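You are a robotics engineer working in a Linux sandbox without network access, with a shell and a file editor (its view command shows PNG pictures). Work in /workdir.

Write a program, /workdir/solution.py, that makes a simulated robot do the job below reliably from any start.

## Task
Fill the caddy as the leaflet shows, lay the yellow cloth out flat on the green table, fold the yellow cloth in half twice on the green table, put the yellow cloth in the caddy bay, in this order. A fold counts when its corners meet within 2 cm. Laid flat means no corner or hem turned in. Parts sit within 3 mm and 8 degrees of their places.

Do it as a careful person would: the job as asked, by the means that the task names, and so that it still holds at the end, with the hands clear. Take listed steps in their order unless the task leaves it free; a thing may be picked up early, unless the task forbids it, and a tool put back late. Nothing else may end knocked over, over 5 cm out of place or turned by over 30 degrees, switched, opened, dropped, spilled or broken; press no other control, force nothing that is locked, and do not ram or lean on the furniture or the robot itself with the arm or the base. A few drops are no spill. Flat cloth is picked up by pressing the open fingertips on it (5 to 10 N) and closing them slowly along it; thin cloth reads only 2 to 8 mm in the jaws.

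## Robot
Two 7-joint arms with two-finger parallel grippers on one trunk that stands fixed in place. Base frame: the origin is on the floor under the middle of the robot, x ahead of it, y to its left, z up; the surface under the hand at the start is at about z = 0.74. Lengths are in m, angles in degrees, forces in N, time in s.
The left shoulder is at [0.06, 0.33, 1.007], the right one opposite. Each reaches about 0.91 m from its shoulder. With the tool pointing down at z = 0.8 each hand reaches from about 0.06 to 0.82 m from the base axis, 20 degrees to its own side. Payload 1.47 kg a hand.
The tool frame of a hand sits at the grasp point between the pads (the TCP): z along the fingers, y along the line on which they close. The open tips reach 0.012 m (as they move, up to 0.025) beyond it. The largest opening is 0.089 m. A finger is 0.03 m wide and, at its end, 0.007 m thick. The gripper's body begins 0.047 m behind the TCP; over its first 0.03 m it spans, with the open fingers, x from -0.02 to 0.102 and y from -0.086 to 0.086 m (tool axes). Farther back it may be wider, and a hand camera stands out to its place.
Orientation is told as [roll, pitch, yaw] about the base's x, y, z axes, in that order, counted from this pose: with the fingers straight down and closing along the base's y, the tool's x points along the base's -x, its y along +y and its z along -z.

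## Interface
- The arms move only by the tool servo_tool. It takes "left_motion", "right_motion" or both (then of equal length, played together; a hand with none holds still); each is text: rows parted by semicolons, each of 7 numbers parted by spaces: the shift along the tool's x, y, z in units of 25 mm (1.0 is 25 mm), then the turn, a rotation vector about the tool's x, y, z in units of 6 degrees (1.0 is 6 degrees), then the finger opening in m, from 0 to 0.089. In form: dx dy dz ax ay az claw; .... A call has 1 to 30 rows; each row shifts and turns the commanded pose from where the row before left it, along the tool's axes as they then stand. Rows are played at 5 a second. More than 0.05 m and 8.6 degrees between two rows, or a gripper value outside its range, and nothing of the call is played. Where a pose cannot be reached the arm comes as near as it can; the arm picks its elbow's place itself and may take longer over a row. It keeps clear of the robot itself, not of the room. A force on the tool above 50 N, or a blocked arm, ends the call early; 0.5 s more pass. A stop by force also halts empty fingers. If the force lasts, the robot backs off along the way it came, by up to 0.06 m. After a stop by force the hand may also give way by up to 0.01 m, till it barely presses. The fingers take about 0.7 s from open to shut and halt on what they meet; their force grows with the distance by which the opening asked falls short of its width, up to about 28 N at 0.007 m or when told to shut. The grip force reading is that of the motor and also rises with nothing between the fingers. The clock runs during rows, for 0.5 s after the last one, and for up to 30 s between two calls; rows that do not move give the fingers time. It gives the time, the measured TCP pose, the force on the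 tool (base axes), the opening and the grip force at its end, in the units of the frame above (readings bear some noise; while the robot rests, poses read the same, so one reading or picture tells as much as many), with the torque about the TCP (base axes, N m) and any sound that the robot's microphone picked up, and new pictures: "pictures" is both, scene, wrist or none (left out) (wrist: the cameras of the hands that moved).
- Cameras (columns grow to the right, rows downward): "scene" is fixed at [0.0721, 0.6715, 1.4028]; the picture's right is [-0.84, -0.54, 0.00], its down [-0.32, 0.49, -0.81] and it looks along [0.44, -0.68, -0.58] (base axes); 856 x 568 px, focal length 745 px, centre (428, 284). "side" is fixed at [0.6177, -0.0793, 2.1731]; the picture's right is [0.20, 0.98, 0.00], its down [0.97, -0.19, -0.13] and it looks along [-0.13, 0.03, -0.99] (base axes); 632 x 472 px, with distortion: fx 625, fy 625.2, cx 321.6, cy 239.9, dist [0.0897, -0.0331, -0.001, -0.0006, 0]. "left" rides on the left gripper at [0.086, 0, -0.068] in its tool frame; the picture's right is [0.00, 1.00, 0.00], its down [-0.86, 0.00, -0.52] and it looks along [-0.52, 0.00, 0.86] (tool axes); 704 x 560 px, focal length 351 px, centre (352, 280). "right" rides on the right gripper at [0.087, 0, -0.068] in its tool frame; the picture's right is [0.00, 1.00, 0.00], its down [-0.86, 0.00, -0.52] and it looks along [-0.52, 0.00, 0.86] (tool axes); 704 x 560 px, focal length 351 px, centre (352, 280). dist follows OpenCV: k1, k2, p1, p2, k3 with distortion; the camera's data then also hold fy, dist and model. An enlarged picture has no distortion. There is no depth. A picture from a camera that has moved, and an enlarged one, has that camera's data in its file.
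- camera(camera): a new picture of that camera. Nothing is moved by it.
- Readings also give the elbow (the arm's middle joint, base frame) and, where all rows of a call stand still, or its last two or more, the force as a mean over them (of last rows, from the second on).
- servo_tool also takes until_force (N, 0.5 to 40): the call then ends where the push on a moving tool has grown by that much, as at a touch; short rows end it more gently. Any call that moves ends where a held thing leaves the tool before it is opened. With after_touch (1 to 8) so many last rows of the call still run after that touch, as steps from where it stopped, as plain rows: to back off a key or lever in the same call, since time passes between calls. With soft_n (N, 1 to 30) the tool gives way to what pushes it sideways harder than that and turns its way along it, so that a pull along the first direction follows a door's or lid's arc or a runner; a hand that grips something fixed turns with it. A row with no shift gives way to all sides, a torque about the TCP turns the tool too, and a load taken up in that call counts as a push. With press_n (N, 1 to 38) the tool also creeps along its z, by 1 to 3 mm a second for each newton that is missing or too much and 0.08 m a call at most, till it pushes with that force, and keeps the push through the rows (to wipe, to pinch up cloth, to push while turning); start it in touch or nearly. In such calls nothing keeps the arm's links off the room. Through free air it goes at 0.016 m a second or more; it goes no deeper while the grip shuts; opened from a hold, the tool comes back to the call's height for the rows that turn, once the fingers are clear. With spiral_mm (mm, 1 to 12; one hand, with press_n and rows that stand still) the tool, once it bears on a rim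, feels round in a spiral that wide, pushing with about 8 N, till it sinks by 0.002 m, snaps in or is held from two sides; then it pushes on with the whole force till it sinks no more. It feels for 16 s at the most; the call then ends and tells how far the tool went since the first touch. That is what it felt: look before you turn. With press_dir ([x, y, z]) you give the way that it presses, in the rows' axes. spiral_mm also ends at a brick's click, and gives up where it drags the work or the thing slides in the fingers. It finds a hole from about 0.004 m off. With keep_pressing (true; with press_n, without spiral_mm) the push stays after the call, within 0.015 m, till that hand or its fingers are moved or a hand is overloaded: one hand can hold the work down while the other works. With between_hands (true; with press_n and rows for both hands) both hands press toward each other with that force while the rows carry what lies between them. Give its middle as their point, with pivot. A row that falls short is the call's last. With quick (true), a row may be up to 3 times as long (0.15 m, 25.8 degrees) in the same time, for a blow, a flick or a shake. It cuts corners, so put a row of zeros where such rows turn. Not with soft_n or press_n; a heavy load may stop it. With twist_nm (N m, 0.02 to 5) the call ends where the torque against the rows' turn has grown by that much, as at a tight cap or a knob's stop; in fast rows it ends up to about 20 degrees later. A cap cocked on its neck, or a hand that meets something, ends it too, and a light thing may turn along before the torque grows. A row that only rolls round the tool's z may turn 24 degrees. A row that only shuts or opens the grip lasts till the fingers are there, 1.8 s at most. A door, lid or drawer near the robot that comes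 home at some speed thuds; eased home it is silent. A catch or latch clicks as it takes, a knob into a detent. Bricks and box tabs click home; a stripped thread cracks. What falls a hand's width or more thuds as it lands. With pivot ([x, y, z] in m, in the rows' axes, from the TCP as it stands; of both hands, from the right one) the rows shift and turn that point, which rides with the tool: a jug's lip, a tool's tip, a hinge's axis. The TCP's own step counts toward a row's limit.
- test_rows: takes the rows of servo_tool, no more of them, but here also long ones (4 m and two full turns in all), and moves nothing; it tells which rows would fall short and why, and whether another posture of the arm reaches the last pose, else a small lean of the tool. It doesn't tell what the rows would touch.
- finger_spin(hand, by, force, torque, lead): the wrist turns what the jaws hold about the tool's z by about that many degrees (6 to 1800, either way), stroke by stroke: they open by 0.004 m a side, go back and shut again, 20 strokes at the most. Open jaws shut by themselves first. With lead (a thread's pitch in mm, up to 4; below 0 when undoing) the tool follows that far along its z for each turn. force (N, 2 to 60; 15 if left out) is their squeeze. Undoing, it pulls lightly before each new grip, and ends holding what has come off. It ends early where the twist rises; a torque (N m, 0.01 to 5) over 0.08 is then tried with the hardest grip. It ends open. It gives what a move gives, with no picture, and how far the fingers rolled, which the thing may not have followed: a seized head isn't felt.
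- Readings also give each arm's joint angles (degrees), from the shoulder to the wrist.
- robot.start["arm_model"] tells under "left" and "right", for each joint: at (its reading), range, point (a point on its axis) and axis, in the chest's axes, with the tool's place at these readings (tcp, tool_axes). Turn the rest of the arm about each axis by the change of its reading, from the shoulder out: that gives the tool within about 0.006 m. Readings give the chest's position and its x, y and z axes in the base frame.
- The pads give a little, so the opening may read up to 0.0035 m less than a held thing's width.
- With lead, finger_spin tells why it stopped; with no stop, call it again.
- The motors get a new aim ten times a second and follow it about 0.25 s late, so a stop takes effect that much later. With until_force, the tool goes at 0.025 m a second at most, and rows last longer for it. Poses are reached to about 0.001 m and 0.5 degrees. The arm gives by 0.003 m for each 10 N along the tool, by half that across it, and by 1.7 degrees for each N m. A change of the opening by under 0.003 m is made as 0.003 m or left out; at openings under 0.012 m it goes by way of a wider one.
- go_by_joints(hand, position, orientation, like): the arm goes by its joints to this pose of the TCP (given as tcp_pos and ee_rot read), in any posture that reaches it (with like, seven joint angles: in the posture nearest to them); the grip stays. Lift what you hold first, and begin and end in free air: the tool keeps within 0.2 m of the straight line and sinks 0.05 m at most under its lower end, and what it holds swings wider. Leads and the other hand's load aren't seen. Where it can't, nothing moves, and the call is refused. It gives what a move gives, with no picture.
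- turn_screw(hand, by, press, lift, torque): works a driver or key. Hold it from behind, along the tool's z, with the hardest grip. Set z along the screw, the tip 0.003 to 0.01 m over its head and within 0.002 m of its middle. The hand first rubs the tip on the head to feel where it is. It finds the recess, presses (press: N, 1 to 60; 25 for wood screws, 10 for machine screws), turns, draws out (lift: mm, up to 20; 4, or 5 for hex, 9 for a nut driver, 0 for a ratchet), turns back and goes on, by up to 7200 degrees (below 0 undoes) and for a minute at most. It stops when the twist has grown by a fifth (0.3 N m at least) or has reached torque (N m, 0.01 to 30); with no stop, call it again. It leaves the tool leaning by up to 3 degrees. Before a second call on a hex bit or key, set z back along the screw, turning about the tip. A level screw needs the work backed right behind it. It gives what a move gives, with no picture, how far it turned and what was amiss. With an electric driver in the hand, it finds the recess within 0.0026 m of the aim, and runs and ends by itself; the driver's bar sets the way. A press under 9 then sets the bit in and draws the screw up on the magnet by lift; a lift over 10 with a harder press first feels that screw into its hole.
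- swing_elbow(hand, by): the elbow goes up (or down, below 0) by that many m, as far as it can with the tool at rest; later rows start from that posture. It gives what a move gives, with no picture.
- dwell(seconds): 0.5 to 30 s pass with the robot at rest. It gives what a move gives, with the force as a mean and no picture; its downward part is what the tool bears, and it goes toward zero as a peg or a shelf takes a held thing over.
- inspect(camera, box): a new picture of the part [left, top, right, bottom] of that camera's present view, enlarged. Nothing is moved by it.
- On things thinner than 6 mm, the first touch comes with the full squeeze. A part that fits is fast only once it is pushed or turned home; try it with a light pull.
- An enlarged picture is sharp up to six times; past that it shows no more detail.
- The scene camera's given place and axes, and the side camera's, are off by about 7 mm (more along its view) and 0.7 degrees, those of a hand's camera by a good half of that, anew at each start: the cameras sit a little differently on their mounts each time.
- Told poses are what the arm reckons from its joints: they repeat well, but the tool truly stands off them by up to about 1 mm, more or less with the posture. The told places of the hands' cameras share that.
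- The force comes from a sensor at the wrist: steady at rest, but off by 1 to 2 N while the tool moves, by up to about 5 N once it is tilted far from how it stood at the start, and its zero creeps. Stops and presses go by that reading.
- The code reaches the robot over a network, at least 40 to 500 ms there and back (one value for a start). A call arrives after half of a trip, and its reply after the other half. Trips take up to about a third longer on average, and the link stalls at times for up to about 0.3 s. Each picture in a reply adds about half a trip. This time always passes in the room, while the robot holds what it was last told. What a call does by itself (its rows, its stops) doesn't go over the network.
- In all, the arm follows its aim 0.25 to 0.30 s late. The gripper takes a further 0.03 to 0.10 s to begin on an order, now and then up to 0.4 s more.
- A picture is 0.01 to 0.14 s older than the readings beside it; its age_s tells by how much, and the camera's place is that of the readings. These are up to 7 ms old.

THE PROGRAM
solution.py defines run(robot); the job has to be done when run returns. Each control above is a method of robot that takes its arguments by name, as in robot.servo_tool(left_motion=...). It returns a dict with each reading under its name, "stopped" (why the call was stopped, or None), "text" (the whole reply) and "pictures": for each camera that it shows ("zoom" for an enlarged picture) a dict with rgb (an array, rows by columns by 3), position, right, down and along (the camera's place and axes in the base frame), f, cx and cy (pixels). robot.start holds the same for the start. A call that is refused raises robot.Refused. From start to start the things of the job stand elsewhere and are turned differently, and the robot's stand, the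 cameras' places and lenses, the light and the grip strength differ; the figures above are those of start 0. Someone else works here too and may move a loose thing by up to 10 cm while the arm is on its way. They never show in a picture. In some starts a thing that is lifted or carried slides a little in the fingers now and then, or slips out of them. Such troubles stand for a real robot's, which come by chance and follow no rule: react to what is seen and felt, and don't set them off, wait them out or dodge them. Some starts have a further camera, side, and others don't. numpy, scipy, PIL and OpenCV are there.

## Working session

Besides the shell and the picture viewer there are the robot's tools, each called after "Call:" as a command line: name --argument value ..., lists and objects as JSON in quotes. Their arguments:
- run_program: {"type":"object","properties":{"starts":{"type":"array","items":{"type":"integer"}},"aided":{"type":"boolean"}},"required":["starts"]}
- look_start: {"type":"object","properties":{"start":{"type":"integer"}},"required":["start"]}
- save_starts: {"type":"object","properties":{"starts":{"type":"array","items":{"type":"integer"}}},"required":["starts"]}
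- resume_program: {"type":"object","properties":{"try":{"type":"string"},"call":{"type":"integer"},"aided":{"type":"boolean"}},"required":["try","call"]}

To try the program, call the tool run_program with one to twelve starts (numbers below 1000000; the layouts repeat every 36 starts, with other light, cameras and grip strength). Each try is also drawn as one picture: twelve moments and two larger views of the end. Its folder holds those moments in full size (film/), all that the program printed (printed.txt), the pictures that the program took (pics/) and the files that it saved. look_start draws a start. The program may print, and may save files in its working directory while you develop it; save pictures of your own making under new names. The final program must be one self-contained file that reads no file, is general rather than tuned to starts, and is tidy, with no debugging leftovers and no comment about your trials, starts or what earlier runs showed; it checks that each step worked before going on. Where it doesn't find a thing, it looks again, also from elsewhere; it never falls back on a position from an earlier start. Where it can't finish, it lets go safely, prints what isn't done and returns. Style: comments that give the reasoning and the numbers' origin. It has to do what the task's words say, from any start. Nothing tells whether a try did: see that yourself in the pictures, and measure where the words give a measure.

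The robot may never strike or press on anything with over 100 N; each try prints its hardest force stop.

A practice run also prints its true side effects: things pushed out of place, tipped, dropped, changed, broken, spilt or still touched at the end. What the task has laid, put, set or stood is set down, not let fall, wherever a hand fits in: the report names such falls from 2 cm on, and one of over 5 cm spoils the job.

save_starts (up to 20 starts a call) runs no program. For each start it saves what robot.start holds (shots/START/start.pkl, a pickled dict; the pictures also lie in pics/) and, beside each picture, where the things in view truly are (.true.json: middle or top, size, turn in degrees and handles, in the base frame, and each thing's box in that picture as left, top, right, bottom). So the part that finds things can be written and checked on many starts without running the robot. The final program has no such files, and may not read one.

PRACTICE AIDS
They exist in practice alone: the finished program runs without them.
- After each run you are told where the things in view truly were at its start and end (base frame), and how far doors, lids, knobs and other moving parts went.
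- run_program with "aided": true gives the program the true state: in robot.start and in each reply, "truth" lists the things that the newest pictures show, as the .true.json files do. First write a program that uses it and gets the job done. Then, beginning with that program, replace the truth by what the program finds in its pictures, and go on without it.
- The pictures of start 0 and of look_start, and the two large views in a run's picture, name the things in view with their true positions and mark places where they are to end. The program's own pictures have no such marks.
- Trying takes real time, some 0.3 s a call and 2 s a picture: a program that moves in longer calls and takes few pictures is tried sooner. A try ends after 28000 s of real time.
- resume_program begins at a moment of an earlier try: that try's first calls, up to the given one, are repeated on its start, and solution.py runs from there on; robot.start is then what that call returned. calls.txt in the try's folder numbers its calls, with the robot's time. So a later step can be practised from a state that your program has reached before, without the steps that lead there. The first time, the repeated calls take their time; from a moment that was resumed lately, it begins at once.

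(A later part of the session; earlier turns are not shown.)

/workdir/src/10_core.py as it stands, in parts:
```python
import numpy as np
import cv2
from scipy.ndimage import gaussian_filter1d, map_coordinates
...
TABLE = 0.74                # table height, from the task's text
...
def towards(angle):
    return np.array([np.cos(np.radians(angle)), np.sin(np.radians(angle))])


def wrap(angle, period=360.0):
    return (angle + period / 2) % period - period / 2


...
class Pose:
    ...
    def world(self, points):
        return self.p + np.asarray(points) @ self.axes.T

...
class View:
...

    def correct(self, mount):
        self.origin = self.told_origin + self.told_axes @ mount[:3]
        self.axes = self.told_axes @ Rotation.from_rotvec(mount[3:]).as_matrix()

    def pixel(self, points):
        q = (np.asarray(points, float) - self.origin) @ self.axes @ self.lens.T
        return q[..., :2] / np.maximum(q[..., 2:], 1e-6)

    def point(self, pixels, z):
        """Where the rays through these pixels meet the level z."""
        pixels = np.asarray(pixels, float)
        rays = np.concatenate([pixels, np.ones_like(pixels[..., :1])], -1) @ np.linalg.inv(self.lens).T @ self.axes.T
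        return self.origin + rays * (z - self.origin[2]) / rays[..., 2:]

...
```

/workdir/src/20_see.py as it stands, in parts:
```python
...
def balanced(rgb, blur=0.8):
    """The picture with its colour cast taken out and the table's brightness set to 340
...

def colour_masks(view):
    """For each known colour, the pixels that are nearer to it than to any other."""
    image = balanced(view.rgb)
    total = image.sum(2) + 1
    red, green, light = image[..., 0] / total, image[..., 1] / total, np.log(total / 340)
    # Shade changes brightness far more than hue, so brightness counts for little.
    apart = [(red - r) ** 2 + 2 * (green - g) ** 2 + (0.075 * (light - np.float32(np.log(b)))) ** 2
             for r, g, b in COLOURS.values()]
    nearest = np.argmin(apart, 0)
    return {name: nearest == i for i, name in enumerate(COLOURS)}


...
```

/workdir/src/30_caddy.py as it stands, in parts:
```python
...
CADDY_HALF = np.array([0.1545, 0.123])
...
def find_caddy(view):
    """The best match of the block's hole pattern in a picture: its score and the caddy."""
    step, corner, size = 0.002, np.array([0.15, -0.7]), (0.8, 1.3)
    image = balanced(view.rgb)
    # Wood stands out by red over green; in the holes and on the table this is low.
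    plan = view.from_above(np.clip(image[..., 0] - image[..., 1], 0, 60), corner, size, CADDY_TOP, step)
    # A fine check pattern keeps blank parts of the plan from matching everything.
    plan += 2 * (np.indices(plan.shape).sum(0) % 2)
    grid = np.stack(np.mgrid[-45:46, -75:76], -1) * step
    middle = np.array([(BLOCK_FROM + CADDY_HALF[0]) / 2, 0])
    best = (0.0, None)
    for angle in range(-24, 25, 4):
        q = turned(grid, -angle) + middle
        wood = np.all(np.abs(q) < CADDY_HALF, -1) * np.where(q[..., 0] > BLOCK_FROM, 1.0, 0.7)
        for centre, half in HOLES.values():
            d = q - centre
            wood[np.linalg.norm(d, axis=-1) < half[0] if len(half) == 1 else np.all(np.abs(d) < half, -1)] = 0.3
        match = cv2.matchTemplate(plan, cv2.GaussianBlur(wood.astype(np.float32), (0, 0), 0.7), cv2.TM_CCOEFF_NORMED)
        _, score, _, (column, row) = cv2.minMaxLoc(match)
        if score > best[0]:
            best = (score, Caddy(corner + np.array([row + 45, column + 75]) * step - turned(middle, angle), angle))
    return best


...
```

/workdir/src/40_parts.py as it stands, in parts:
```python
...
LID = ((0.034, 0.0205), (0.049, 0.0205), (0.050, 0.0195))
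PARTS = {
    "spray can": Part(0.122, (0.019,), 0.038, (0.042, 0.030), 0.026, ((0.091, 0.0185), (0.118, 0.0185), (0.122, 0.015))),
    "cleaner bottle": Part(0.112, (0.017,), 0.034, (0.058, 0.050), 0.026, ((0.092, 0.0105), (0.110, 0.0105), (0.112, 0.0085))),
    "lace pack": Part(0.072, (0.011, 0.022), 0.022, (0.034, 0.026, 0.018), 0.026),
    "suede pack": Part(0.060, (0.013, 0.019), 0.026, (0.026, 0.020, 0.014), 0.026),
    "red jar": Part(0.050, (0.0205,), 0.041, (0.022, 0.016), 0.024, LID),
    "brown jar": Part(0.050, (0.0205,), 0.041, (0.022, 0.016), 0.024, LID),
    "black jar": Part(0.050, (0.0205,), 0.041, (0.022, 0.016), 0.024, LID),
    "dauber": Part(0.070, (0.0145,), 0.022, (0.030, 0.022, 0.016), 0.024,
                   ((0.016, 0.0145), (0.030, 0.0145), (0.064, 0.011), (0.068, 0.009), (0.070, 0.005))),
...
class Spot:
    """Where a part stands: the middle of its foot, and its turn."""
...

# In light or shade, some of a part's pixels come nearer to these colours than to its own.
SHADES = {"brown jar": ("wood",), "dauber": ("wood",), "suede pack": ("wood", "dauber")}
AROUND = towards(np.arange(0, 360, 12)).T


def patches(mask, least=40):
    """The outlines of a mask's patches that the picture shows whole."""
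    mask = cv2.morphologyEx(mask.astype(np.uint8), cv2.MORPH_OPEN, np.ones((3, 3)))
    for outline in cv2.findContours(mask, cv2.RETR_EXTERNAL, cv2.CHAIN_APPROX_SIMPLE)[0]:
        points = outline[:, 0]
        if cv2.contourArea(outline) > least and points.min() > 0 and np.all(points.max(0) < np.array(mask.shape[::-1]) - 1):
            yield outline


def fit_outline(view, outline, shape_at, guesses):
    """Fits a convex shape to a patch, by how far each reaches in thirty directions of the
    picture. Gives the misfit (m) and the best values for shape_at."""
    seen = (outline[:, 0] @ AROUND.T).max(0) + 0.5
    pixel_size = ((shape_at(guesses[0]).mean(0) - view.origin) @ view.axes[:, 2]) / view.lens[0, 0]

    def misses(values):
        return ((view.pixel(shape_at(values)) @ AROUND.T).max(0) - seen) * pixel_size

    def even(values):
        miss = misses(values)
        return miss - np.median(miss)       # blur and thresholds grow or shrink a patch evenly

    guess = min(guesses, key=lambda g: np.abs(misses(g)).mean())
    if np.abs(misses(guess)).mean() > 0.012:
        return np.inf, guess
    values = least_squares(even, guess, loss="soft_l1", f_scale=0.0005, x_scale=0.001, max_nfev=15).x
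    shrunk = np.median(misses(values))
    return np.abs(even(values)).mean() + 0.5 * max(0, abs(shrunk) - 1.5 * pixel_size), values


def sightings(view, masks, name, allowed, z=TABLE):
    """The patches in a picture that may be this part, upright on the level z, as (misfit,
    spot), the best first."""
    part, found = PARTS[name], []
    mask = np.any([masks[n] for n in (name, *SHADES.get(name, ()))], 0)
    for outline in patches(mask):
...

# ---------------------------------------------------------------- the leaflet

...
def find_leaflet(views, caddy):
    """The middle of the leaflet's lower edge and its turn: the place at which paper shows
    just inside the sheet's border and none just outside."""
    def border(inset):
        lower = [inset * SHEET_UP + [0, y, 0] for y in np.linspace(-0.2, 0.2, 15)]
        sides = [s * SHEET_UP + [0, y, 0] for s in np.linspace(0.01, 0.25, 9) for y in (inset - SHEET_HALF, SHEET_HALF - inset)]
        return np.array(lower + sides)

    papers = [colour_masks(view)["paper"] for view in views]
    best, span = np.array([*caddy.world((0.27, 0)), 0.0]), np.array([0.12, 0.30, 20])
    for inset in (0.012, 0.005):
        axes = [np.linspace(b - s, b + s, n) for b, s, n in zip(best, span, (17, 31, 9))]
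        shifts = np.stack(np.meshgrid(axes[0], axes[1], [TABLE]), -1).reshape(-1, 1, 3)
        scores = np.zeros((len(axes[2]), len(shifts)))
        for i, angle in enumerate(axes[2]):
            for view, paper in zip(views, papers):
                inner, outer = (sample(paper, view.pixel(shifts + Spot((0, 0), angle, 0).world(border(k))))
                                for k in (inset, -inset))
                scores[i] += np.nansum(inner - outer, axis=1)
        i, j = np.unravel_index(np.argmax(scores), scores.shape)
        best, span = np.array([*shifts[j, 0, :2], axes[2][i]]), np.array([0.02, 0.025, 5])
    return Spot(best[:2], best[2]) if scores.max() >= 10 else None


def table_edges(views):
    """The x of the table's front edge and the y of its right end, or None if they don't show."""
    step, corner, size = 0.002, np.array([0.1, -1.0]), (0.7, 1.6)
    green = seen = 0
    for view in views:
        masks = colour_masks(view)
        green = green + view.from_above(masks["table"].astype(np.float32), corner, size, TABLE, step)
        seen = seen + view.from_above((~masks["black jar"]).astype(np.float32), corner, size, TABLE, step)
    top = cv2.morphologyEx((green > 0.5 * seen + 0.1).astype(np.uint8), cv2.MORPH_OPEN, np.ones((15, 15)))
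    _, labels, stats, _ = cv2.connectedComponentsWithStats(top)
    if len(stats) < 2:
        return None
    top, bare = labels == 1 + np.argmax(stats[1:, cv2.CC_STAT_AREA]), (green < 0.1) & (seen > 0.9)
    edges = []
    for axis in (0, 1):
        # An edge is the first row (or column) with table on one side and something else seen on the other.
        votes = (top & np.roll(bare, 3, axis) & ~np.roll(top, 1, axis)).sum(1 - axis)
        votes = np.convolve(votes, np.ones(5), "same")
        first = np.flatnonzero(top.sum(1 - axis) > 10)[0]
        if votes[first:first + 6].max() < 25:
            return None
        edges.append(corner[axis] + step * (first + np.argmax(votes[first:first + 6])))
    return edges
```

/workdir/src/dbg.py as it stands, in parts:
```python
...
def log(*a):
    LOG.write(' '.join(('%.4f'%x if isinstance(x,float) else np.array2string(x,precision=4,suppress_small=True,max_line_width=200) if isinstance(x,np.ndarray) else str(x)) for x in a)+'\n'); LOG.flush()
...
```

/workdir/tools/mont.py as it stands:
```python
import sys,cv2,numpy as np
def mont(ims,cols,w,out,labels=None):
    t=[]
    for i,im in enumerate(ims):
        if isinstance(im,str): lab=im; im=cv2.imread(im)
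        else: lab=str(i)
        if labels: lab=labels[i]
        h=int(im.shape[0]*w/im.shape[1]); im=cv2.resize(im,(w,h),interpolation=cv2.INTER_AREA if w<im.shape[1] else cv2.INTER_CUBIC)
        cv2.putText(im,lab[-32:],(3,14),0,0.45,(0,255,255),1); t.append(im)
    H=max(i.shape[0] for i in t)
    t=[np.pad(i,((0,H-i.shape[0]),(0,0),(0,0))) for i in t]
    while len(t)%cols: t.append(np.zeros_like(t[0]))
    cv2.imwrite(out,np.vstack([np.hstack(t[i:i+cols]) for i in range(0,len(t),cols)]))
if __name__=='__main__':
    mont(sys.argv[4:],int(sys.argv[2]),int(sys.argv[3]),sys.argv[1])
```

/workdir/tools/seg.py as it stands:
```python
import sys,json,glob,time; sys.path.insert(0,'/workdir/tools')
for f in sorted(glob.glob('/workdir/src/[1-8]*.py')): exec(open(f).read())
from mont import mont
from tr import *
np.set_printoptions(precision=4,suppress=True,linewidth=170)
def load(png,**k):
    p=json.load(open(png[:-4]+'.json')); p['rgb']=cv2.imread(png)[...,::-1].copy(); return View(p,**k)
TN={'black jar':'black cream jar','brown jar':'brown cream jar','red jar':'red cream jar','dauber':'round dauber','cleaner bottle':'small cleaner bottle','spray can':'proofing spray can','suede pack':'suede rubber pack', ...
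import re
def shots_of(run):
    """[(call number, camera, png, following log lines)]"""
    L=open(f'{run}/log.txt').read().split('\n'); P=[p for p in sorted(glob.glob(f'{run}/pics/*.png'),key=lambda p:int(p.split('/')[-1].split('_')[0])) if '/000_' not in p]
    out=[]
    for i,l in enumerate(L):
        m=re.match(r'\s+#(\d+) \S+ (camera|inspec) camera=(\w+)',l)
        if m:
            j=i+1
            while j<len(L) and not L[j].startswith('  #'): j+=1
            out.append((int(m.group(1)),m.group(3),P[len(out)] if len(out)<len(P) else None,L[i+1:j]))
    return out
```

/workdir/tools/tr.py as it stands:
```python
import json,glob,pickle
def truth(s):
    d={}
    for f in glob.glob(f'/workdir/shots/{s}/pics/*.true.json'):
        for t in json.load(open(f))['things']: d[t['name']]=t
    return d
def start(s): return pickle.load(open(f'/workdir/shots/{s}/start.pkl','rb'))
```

View /workdir/v/a.png

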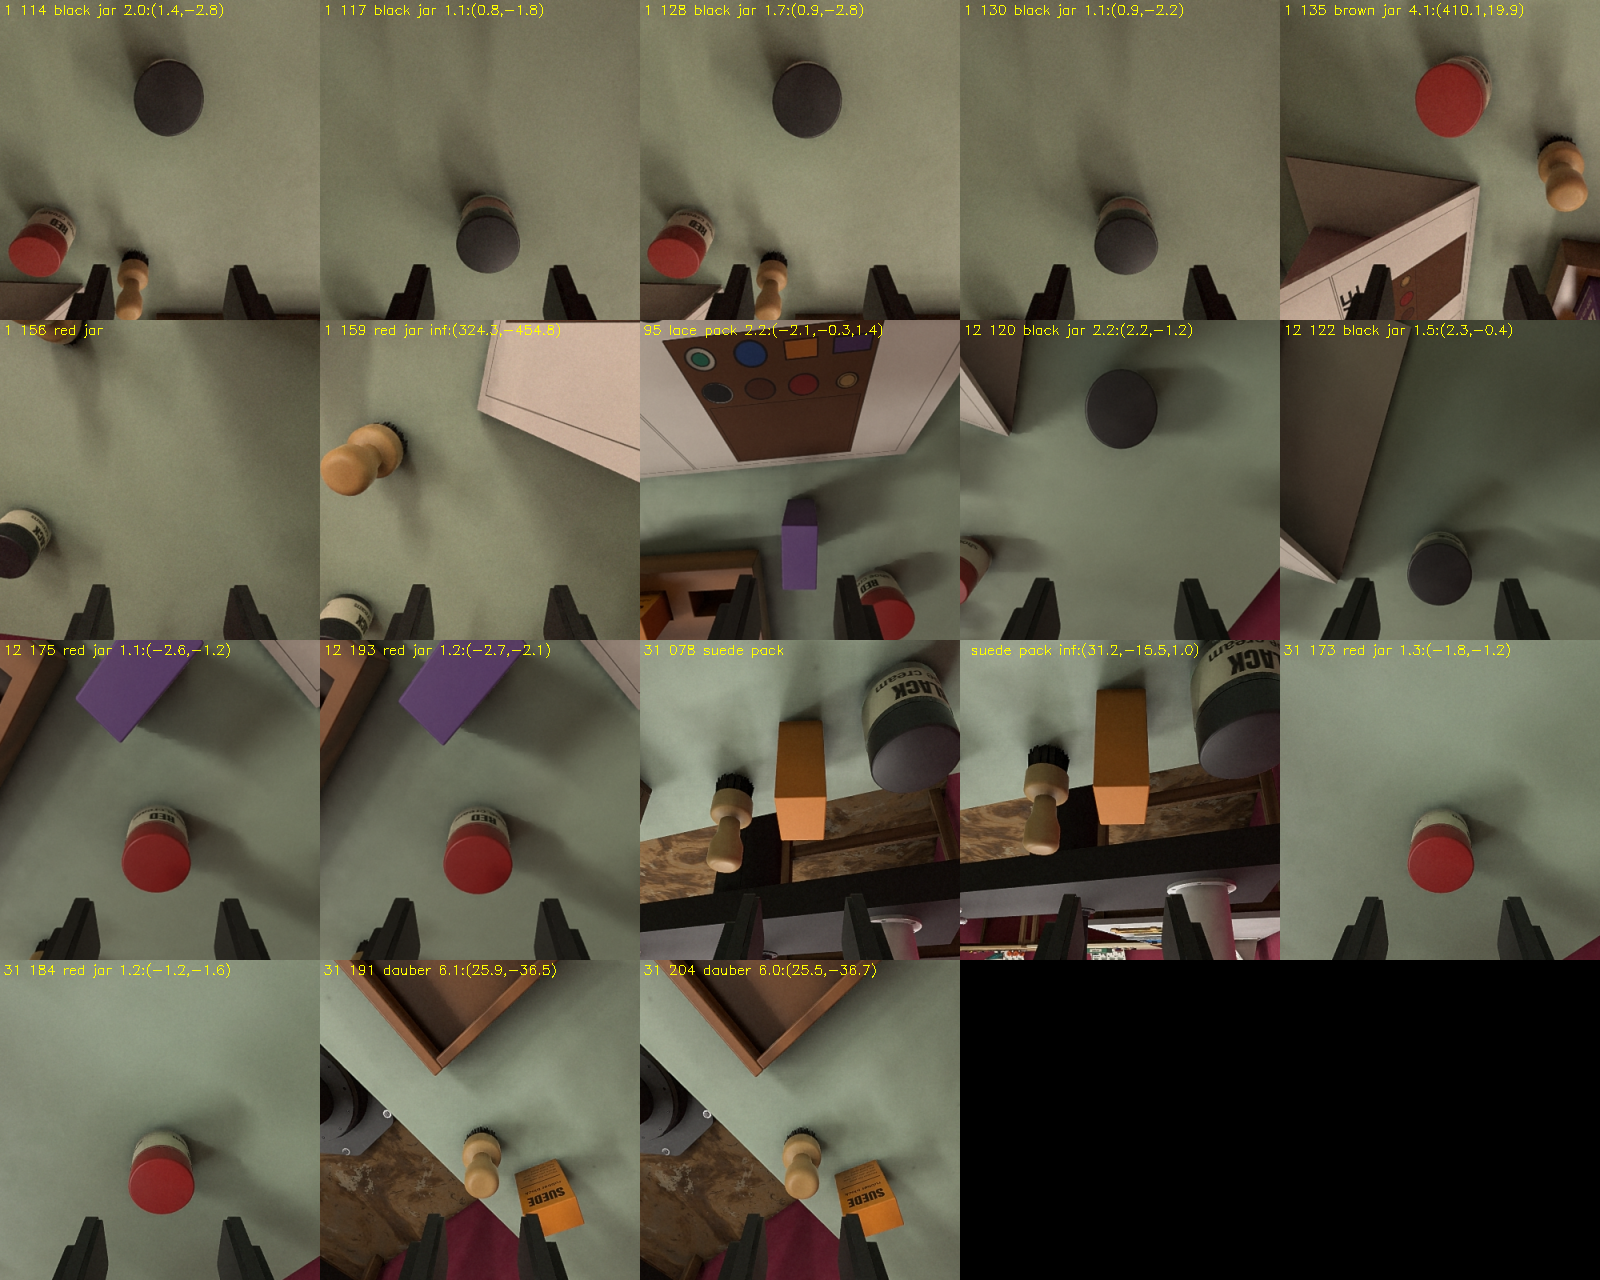

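```bash
cd /workdir; python3 - <<'E'
s=open('src/40_parts.py').read()
a=s.index("# In light or shade, some"); b=s.index("# ---------------------------------------------------------------- the leaflet")
new='''# In light or shade, some of a part's pixels come nearer to these colours than to its own.
SHADES = {"brown jar": ("wood", "red jar"), "red jar": ("brown jar",), "dauber": ("wood",), "suede pack": ("wood", "dauber")}
AROUND = towards(np.arange(0, 360, 12)).T


def patches(mask, least=40):
    """The outlines of a mask's patches that the picture shows whole."""
    mask = cv2.morphologyEx(mask.astype(np.uint8), cv2.MORPH_OPEN, np.ones((3, 3)))
    for outline in cv2.findContours(mask, cv2.RETR_EXTERNAL, cv2.CHAIN_APPROX_SIMPLE)[0]:
        points = outline[:, 0]
        if cv2.contourArea(outline) > least and points.min() > 0 and np.all(points.max(0) < np.array(mask.shape[::-1]) - 1):
            yield outline


def fit_patch(view, outline, shape_at, guesses):
    """Fits a convex shape to a patch, by how far each reaches in thirty directions of the
    picture. Gives the misfit (m) and the best values for shape_at."""
    seen = (outline[:, 0] @ AROUND.T).max(0) + 0.5
    pixel_size = view.pixel_size(shape_at(guesses[0]).mean(0))

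    def misses(values):
        return ((view.pixel(shape_at(values)) @ AROUND.T).max(0) - seen) * pixel_size

    guess = min(guesses, key=lambda g: np.abs(misses(g)).mean())
    if np.abs(misses(guess)).mean() > 0.012:
        return np.inf, guess
    fit = least_squares(misses, guess, loss="soft_l1", f_scale=0.001, x_scale=0.001, max_nfev=10)
    return np.abs(fit.fun).mean(), fit.x


def fit_edges(view, shape_at, values, reaches=(0.004, 0.002)):
    """Moves a convex shape onto the sharpest edges near its outline; shadows and highlights,
    which spoil patches of colour, have soft edges. Gives the share of the outline that
    agrees and the values for shape_at."""
    for reach in reaches:
        corners = view.pixel(shape_at(values))
        pixel_size = view.pixel_size(shape_at(values).mean(0))
        hull = cv2.convexHull(corners.astype(np.float32), returnPoints=False)[:, 0]
        first, second = hull, np.roll(hull, -1)
        sides = corners[second] - corners[first]
        lengths = np.linalg.norm(sides, axis=1)
        along = (np.arange(60) + 0.5) * lengths.sum() / 60
        side = np.searchsorted(np.cumsum(lengths), along)
        share = 1 - ((np.cumsum(lengths)[side] - along) / lengths[side])[:, None]
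        normals = sides[side, ::-1] * (1, -1) / lengths[side, None]

        def points_at(v):
            pixels = view.pixel(shape_at(v))
            return pixels[first[side]] * (1 - share) + pixels[second[side]] * share

        offsets = np.arange(-reach / pixel_size - 1, reach / pixel_size + 1, 0.25)
        across = points_at(values)[:, None] + offsets[:, None] * normals[:, None]
        tones = [map_coordinates(view.image[..., c], [across[..., 1], across[..., 0]], order=1, mode="nearest") for c in range(3)]
        change = np.linalg.norm(gaussian_filter1d(np.log(np.array(tones) + 30), 2, axis=2, order=1), axis=0) * 4
        found, sharp = across[np.arange(60), change.argmax(1)], change.max(1) > 0.04
        if sharp.sum() < 20:
            return 0.0, values

        def misses(v):
            return (((points_at(v) - found) * normals).sum(1) * pixel_size)[sharp]

        def even(v):
            miss = misses(v)
            return miss - np.clip(np.median(miss), -pixel_size, pixel_size)     # blur grows or shrinks a shape evenly

        fit = least_squares(even, values, loss="cauchy", f_scale=max(0.0004, pixel_size / 2), x_scale=0.001, max_nfev=15)
        values = fit.x
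    return np.sum(np.abs(fit.fun) < max(0.0006, 0.8 * pixel_size)) / 60, values


def has_colour(view, name, points):
    """Whether the picture shows this part's colour within the outline of these points."""
    pixels = view.pixel(points)
    inside = np.zeros(view.image.shape[:2], np.uint8)
    cv2.fillConvexPoly(inside, cv2.convexHull(np.rint(pixels.mean(0) + 0.8 * (pixels - pixels.mean(0))).astype(np.int32)), 1)
    inside = inside > 0
    if inside.sum() < 20:
        return False
    own = view.masks[name][inside].mean()
    if name in ("red jar", "brown jar"):
        # A highlight turns red into the shares of brown, but keeps the hue: 0.06 against 0.34.
        red, green, blue = np.median(view.image[inside], 0)
        return red > 1.25 * green and (green - blue < 0.2 * (red - blue)) == (name == "red jar") and own + sum(view.masks[n][inside].mean() for n in SHADES[name]) > 0.5
    return own > 0.3


def refit(view, name, spot, reaches=(0.004, 0.002)):
    """The upright part's place, fitted to the edges near where it is thought to be, and how much of its outline agrees."""
    part = PARTS[name]
    # The angle is fitted in units that move a box's corner about as far as a shift does.
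    spot_of = lambda v: Spot(v[:2], v[2] * 3000 if part.box else spot.angle, spot.z)
    guess = np.append(spot.xy, spot.angle / 3000) if part.box else spot.xy
    share, values = fit_edges(view, lambda v: spot_of(v).world(part.shape), guess, reaches)
    return share * has_colour(view, name, spot_of(values).world(part.shape)), spot_of(values)


def sightings(view, name, allowed):
    """The places in a picture where this part may stand upright on the table, as (share of
    its outline that agrees, spot), the best first."""
    part, found = PARTS[name], []
    spot_of = lambda v: Spot(v[:2], v[2] * 3000 if part.box else 0)
    for names in {(name,), (name, *SHADES.get(name, ()))}:
        for outline in patches(np.any([view.masks[n] for n in names], 0)):
            left, top, width, height = cv2.boundingRect(outline)
            xy = view.point([left + (width - 1) / 2, top + (height - 1) / 2], TABLE + (part.shape[:, 2].min() + part.height) / 2)[:2]
            if allowed(xy):
                guesses = [np.append(xy, a / 3000) for a in range(0, 180, 15)] if part.box else [xy]
                misfit, values = fit_patch(view, outline, lambda v: spot_of(v).world(part.shape), guesses)
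                if misfit < 0.005:
                    found.append(refit(view, name, spot_of(values)))
    return sorted(found, key=lambda f: -f[0])


'''
s=s[:a]+new+s[b:]
s=s.replace('''(0.022, 0.016), 0.024, LID)''','''(0.024, 0.018), 0.020, LID)''').replace("(0.030, 0.022, 0.016), 0.024,","(0.030, 0.022, 0.016), 0.020,")
s=s.replace('[colour_masks(view)["paper"] for view in views]','[view.masks["paper"] for view in views]').replace("masks = colour_masks(view)","masks = view.masks")
open('src/40_parts.py','w').write(s)
s=open('src/10_core.py').read()
s=s.replace("import numpy as np\n","from functools import cached_property\n\nimport numpy as np\n",1)
s=s.replace('''    def correct(self, mount):''','''    @cached_property
    def image(self):
        return balanced(self.rgb)

    @cached_property
    def masks(self):
        return colour_masks(self.image)

    def correct(self, mount):''')
s=s.replace('''    def point(self, pixels, z):''','''    def pixel_size(self, point):
        return max((point - self.origin) @ self.axes[:, 2], 0.02) / self.lens[0, 0]

    def point(self, pixels, z):''')
open('src/10_core.py','w').write(s)
s=open('src/20_see.py').read()
s=s.replace("def colour_masks(view):","def colour_masks(image):").replace("    image = balanced(view.rgb)\n    total","    total")
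open('src/20_see.py','w').write(s)
s=open('src/30_caddy.py').read()
s=s.replace("    image = balanced(view.rgb)\n    # Wood","    image = view.image\n    # Wood")
open('src/30_caddy.py','w').write(s)
E
cat > /tmp/ev.py <<'E'
exec(open('/workdir/tools/seg.py').read())
import collections
R=[]
for s in map(int,sys.argv[1:]):
    run=f'runs/011_start{s}'; T=truth(s); C=np.array(T['wooden caddy']['centre'][:2]); txt=open(run+'/log.txt').read()
    mount=np.array(re.search(r'CAL right \[.*?\].*?\[(.*?)\]',txt).group(1).split(),float)
    for n,c,p,ls in shots_of(run):
        if c!='right' or n<8: continue
        v=load(p,mount=mount); allowed=lambda xy: np.any(np.abs(xy-C)>CADDY_HALF) and C[0]-0.21<xy[0]<C[0]+0.47 and xy[1]>C[1]-0.51
        for name in PARTS:
            f=sightings(v,name,allowed); t=T[TN[name]]
            tag=ls[0].strip()[4:] if ls and ls[0].startswith('   see '+name) else ''
            if f and f[0][0]>0.3 or tag:
                sh,sp=f[0] if f else (0,Spot((9,9))); e=1000*(sp.xy-t['centre'][:2]); d=np.linalg.norm(v.origin-t['centre'])
                R.append((s,p[-13:-10],name,sh,e,d,tag,wrap(sp.angle+90-t['yaw'],180) if PARTS[name].box else 0))
for r in R:
    if r[6] or (np.linalg.norm(r[4])>6 and r[3]>0.45): print(r[0],r[1],r[2],'%.2f'%r[3],r[4].round(1),'%.1f d%.2f'%(r[7],r[5]),'|',r[6].split()[-1] if r[6] else 'FALSE')
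good=np.array([r[3] for r in R if np.linalg.norm(r[4])<6]); print(len(good),np.percentile(good,[5,25,50,75]))
E
(python3 /tmp/ev.py 1 32 > /tmp/o1 2>&1 &  python3 /tmp/ev.py 12 31 > /tmp/o2 2>&1; wait); cat /tmp/o1 /tmp/o2
```

```text
1 013 cleaner bottle 0.72 [ 35.  118.4] 0.0 d0.40 | FALSE
1 020 brown jar 0.53 [  64.1 -106. ] 0.0 d0.42 | FALSE
1 022 brown jar 0.57 [  68.8 -107.2] 0.0 d0.50 | FALSE
1 040 cleaner bottle 0.85 [-1.2  0.2] 0.0 d0.23 | 0.2:(-1.2,0.0)
1 042 cleaner bottle 1.00 [-1.1  0.5] 0.0 d0.23 | 0.4:(-1.0,0.3)
1 060 spray can 0.90 [-0.2 -0. ] 0.0 d0.24 | 0.1:(-0.3,0.2)
1 062 spray can 0.82 [-1.  0.] 0.0 d0.23 | 0.6:(-0.8,0.1)
1 078 suede pack 0.92 [-0.3  0. ] 0.8 d0.21 | 0.2:(-0.0,-0.0,0.0)
1 080 suede pack 1.00 [-0.6 -0.3] -0.5 d0.20 | 0.3:(-0.6,-0.4,-0.6)
1 095 lace pack 0.88 [-0.3  0.5] -0.2 d0.21 | 0.3:(-0.2,0.4,-0.3)
1 097 lace pack 0.95 [-0.9  0.4] -0.2 d0.20 | 0.8:(-0.9,0.4,-0.6)
1 114 black jar 0.93 [-0.5 -0.5] 0.0 d0.20 | 2.0:(1.4,-2.8)
1 117 black jar 0.87 [-0.6  0.1] 0.0 d0.20 | 1.1:(0.8,-1.8)
1 128 black jar 0.93 [-1.1 -0.6] 0.0 d0.20 | 1.7:(0.9,-2.8)
1 130 black jar 0.88 [-0.6 -0.3] 0.0 d0.20 | 1.1:(0.9,-2.2)
1 135 brown jar 0.42 [597.1 397.3] 0.0 d0.42 | 4.1:(410.1,19.9)
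1 139 brown jar 0.27 [513.9 191.5] 0.0 d0.46 | 0.4:(415.0,19.8)
1 156 red jar 0.00 [8322. 9154.] 0.0 d0.20 | jar
1 159 red jar 0.00 [8322. 9154.] 0.0 d0.19 | inf:(324.3,-454.8)
1 183 dauber 0.93 [-0.1  0.2] 0.0 d0.21 | 0.1:(0.1,0.0)
1 185 dauber 0.75 [ 0.  -0.3] 0.0 d0.20 | 0.4:(-0.0,-0.1)
1 193 black jar 0.63 [-2.4  5.7] 0.0 d0.41 | FALSE
109 [0.5233 0.7333 0.85   0.9333]
12 013 brown jar 0.47 [-180.8  175.2] 0.0 d0.30 | FALSE
12 033 cleaner bottle 1.00 [-0.1  0.8] 0.0 d0.23 | 0.1:(0.0,0.8)
12 035 cleaner bottle 1.00 [-0.3  0.6] 0.0 d0.22 | 0.1:(-0.4,0.5)
12 053 spray can 0.92 [-0.4  0.6] 0.0 d0.24 | 0.1:(-0.5,0.8)
12 055 spray can 0.90 [-0.6  0.1] 0.0 d0.22 | 0.1:(-0.7,0.2)
12 073 suede pack 0.97 [-1.  1.] 0.8 d0.20 | 0.2:(-1.0,0.8,0.8)
12 075 suede pack 1.00 [-1.1  0.4] 0.3 d0.19 | 0.3:(-1.2,0.4,0.2)
12 092 lace pack 0.92 [-0.2 -0.3] -0.6 d0.21 | 0.3:(-0.0,-0.6,-0.8)
12 095 lace pack 0.72 [ 0.5 -0.8] -0.3 d0.21 | 2.2:(-2.1,-0.3,1.4)
12 100 black jar 0.55 [-101.2  136.9] 0.0 d0.36 | FALSE
12 100 dauber 0.58 [-146.3   61.8] 0.0 d0.42 | FALSE
12 120 black jar 0.88 [-0.2  0.8] 0.0 d0.20 | 2.2:(2.2,-1.2)
12 122 black jar 0.75 [-0.2  1.2] 0.0 d0.20 | 1.5:(2.3,-0.4)
12 128 dauber 0.57 [-145.3   88.6] 0.0 d0.41 | FALSE
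12 146 brown jar 0.93 [-0.6 -0.3] 0.0 d0.20 | 0.2:(-0.2,-0.8)
12 148 brown jar 0.83 [0.3 0.4] 0.0 d0.19 | 0.3:(0.4,-0.4)
12 155 brown jar 0.78 [ 30.4 -51.9] 0.0 d0.20 | 0.3:(-0.3,0.2)
12 157 brown jar 0.78 [ 30.5 -52.3] 0.0 d0.20 | 0.3:(-0.7,0.1)
12 173 red jar 0.88 [-0.8  0.2] 0.0 d0.20 | 0.4:(-0.4,-0.5)
12 175 red jar 0.83 [-0.3  0.8] 0.0 d0.19 | 1.1:(-2.6,-1.2)
12 191 red jar 0.92 [-1.2 -0.8] 0.0 d0.20 | 0.4:(-0.9,-1.4)
12 193 red jar 0.78 [-0.3 -0. ] 0.0 d0.19 | 1.2:(-2.7,-2.1)
12 198 dauber 0.95 [-0.8  0.3] 0.0 d0.21 | 0.2:(-0.6,0.0)
12 201 dauber 0.70 [-0.7  0.1] 0.0 d0.20 | 0.3:(-0.3,0.4)
31 010 red jar 0.52 [-98.1 868.5] 0.0 d0.35 | FALSE
31 038 cleaner bottle 1.00 [-0.2  1.7] 0.0 d0.24 | 0.1:(-0.0,1.5)
31 040 cleaner bottle 0.92 [-0.7  1.5] 0.0 d0.24 | 0.2:(-1.1,1.1)
31 056 spray can 0.93 [-0.6  1.3] 0.0 d0.24 | 0.1:(-0.6,1.4)
31 058 spray can 0.63 [-0.8  1.1] 0.0 d0.24 | 0.3:(-1.5,0.7)
31 076 suede pack 0.95 [0.  0.4] -0.6 d0.21 | 0.2:(-0.0,0.3,-0.7)
31 078 suede pack 0.00 [8524. 9304.] -74.0 d0.18 | pack
31 084 black jar 0.57 [22.3 -2.1] 0.0 d0.46 | FALSE
31 100 suede pack 0.98 [-0.1  0.5] -0.4 d0.21 | 0.2:(-0.0,0.3,-0.5)
31 102 suede pack 0.00 [8524. 9304.] -74.0 d0.17 | inf:(31.2,-15.5,1.0)
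31 108 lace pack 0.92 [-1.1  1.6] 0.3 d0.22 | 0.3:(-1.2,1.4,0.3)
31 112 lace pack 0.97 [-1.6  1.8] 1.1 d0.23 | 0.3:(-1.2,1.5,0.3)
31 130 black jar 0.98 [-0.7  0.9] 0.0 d0.21 | 0.7:(0.3,-0.1)
31 132 black jar 0.72 [-0.4  2.3] 0.0 d0.19 | 0.5:(-0.4,1.9)
31 145 brown jar 0.53 [339.7 420. ] 0.0 d0.58 | FALSE
31 152 brown jar 0.90 [-0.6  2. ] 0.0 d0.21 | 0.2:(-0.4,1.7)
31 155 brown jar 0.80 [-0.6  2.2] 0.0 d0.20 | 0.2:(-0.4,1.9)
31 170 red jar 0.87 [0.2 1. ] 0.0 d0.20 | 0.5:(0.7,0.4)
31 173 red jar 0.80 [1.  1.4] 0.0 d0.19 | 1.3:(-1.8,-1.2)
31 181 red jar 0.82 [0.5 1.2] 0.0 d0.20 | 0.6:(1.0,0.5)
31 184 red jar 0.78 [1.4 1.2] 0.0 d0.19 | 1.2:(-1.2,-1.6)
31 189 dauber 0.85 [-0.9  0. ] 0.0 d0.21 | 0.1:(-0.7,-0.2)
31 191 dauber 0.67 [-1.  0.] 0.0 d0.20 | 6.1:(25.9,-36.5)
31 202 dauber 0.82 [-1.   0.3] 0.0 d0.21 | 0.1:(-0.8,0.0)
31 204 dauber 0.65 [-1.2 -0.2] 0.0 d0.20 | 6.0:(25.5,-36.7)
220 [0.5167 0.6833 0.8333 0.9167]
```

```bash
cd /workdir; grep -A22 'PLAN brown jar 0.0139' runs/011_start12/log.txt | cut -c1-210; cat runs/011_start12/printed.txt | head -20; python3 tools/mont.py v/a.png 4 400 runs/011_start12/pics/{146,148,155,157}_right.png
```

```text
PLAN brown jar 0.0139 0.0220 10 -160.0000 -149.9444
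  #122 160.2 go_by_ hand=right position=[0.4742890845804896, -0.32457982556956266, 0.8912573050730067] orientation=[0.0, 0.0, -159.99999999999997] like=[0.766816741739089, -4.652955810662995, 0.0, 135.514019661
  #123 160.2 camera camera=right
   see brown jar 0.2:(-0.2,-0.8)
  #124 161.5 go_by_ hand=right position=[0.537962527566147, -0.30250956980119076, 0.8604089436173656] orientation=[1.2722218725854067e-14, 10.000000000000014, -159.99999999999997] like=[2.5197851895212153, 4.82
  #125 161.5 camera camera=right
   see brown jar 0.3:(0.4,-0.4)
  #126 162.6 servo_  r n2 p[0.5383, -0.3018, 0.8231] r[0.0, 10.0, -159.9] F[0.3, -0.1, -0.1] w0.0528 g0 j7=-23 e[ 0.16 -0.32  1.29]
  #127 164.5 servo_ until_force=5 r n7 p[0.5388, -0.3021, 0.8026] r[0.0, 10.0, -159.9] F[-0.2, 0.5, -0.1] w0.0528 g0 j7=-24 e[ 0.18 -0.32  1.28] STOP stopped in row 7 (right hand): the force on the tool changed
TROUBLE brown jar the fingers did not get down beside the part
  #128 165.5 servo_  r n2 p[0.539, -0.3021, 0.803] r[0.0, 10.1, -159.9] F[0.1, 0.4, -0.1] w0.0528 g0 j7=-24 e[ 0.18 -0.32  1.28]
  #129 166.5 servo_  r n2 p[0.5378, -0.3019, 0.8524] r[0.0, 10.0, -159.9] F[-0.4, 0.0, 0.0] w0.0528 g0 j7=-22 e[ 0.14 -0.33  1.29]
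PLAN brown jar 0.0136 0.0220 10 -130.0000 -139.9444
  #130 168.1 go_by_ hand=right position=[0.49528763535667947, -0.3551638856940575, 0.8912573050730067] orientation=[0.0, 0.0, -130.0] like=[-3.290938691291322, -0.7178093078737693, 0.0, 131.08097307348228, -0.0
  #131 168.1 camera camera=right
   see brown jar 0.3:(-0.3,0.2)
  #132 169.5 go_by_ hand=right position=[0.5694774341086354, -0.35531855581614746, 0.8604089436173656] orientation=[0.0, 10.000000000000002, -130.0] like=[-5.352659978127983, 11.957167299515687, 0.0, 122.606260
  #133 169.5 camera camera=right
   see brown jar 0.3:(-0.7,0.1)
  #134 170.6 servo_  r n2 p[0.5691, -0.3556, 0.823] r[0.0, 10.0, -130.1] F[-0.1, 0.0, -0.1] w0.0528 g0 j7=-67 e[ 0.19 -0.34  1.27]
  #135 172.6 servo_ until_force=5 r n7 p[0.5693, -0.3553, 0.7936] r[0.1, 10.0, -130.1] F[-0.1, 0.0, -0.1] w0.0528 g0 j7=-68 e[ 0.21 -0.34  1.26]
  #136 174.5 servo_  r n1 p[0.5693, -0.3553, 0.7937] r[0.1, 10.0, -130.1] F[0.1, 0.3, 0.1] w0.0408 g28 j7=-68 e[ 0.21 -0.34  1.26]
  #137 175.9 servo_  r n3 p[0.5692, -0.3558, 0.9233] r[0.1, 10.0, -130.1] F[-0.1, 0.2, -0.9] w0.0408 g28 j7=-62 e[ 0.14 -0.34  1.29]
set()
lace pack the part is not where it was
lace pack not found
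black jar the part is not where it was
black jar not found
brown jar the fingers did not get down beside the part
red jar the part is not where it was
red jar the part is not where it was
```

View /workdir/v/a.png

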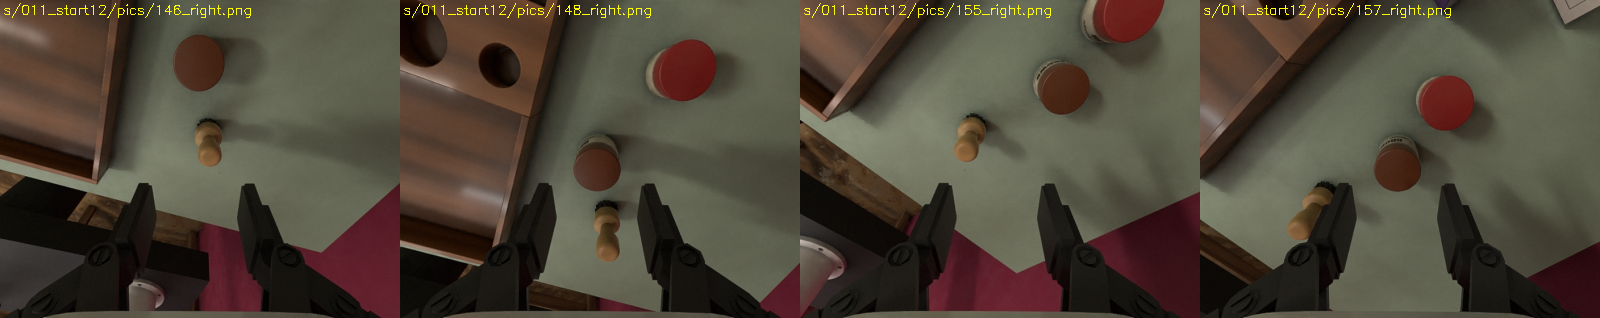

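```bash
cd /workdir; grep -v '^  #' runs/011_start32/log.txt | cut -c1-200 | head -5; cat > /tmp/a.py <<'E'
exec(open('/workdir/tools/seg.py').read())
S=shots_of('runs/011_start32'); ims=[]
for n,c,p,ls in S[3:9]:
    v=load(p); ims+=[v.rgb[...,::-1].copy()]
for n,c,p,ls in S[3:9]:
    v=load(p); ims+=[np.dstack([v.masks['table']*200,v.masks['black jar']*200,v.masks['paper']*200]).astype(np.uint8)]
mont(ims,6,270,'v/a.png')
E
python3 /tmp/a.py
```

```text
CAL right [ 0.6302 -0.0101] -0.1001 0.7759 [-0.0012  0.0013 -0.0029 -0.0015 -0.0006  0.0036] 567.9936
EDGES [-0.2082  0.1481] (array([ 0.85274653, -0.04054979]), -1.25)
TRUE caddy {'name': 'wooden caddy', 'centre': [0.63, -0.01, 0.758], 'size': [0.246, 0.309, 0.036], 'yaw': -90.0, 'tilt': 0, 'foot_top_z': [0.74, 0.776]}
TROUBLE cleaner bottle not found
TROUBLE cleaner bottle not found
```

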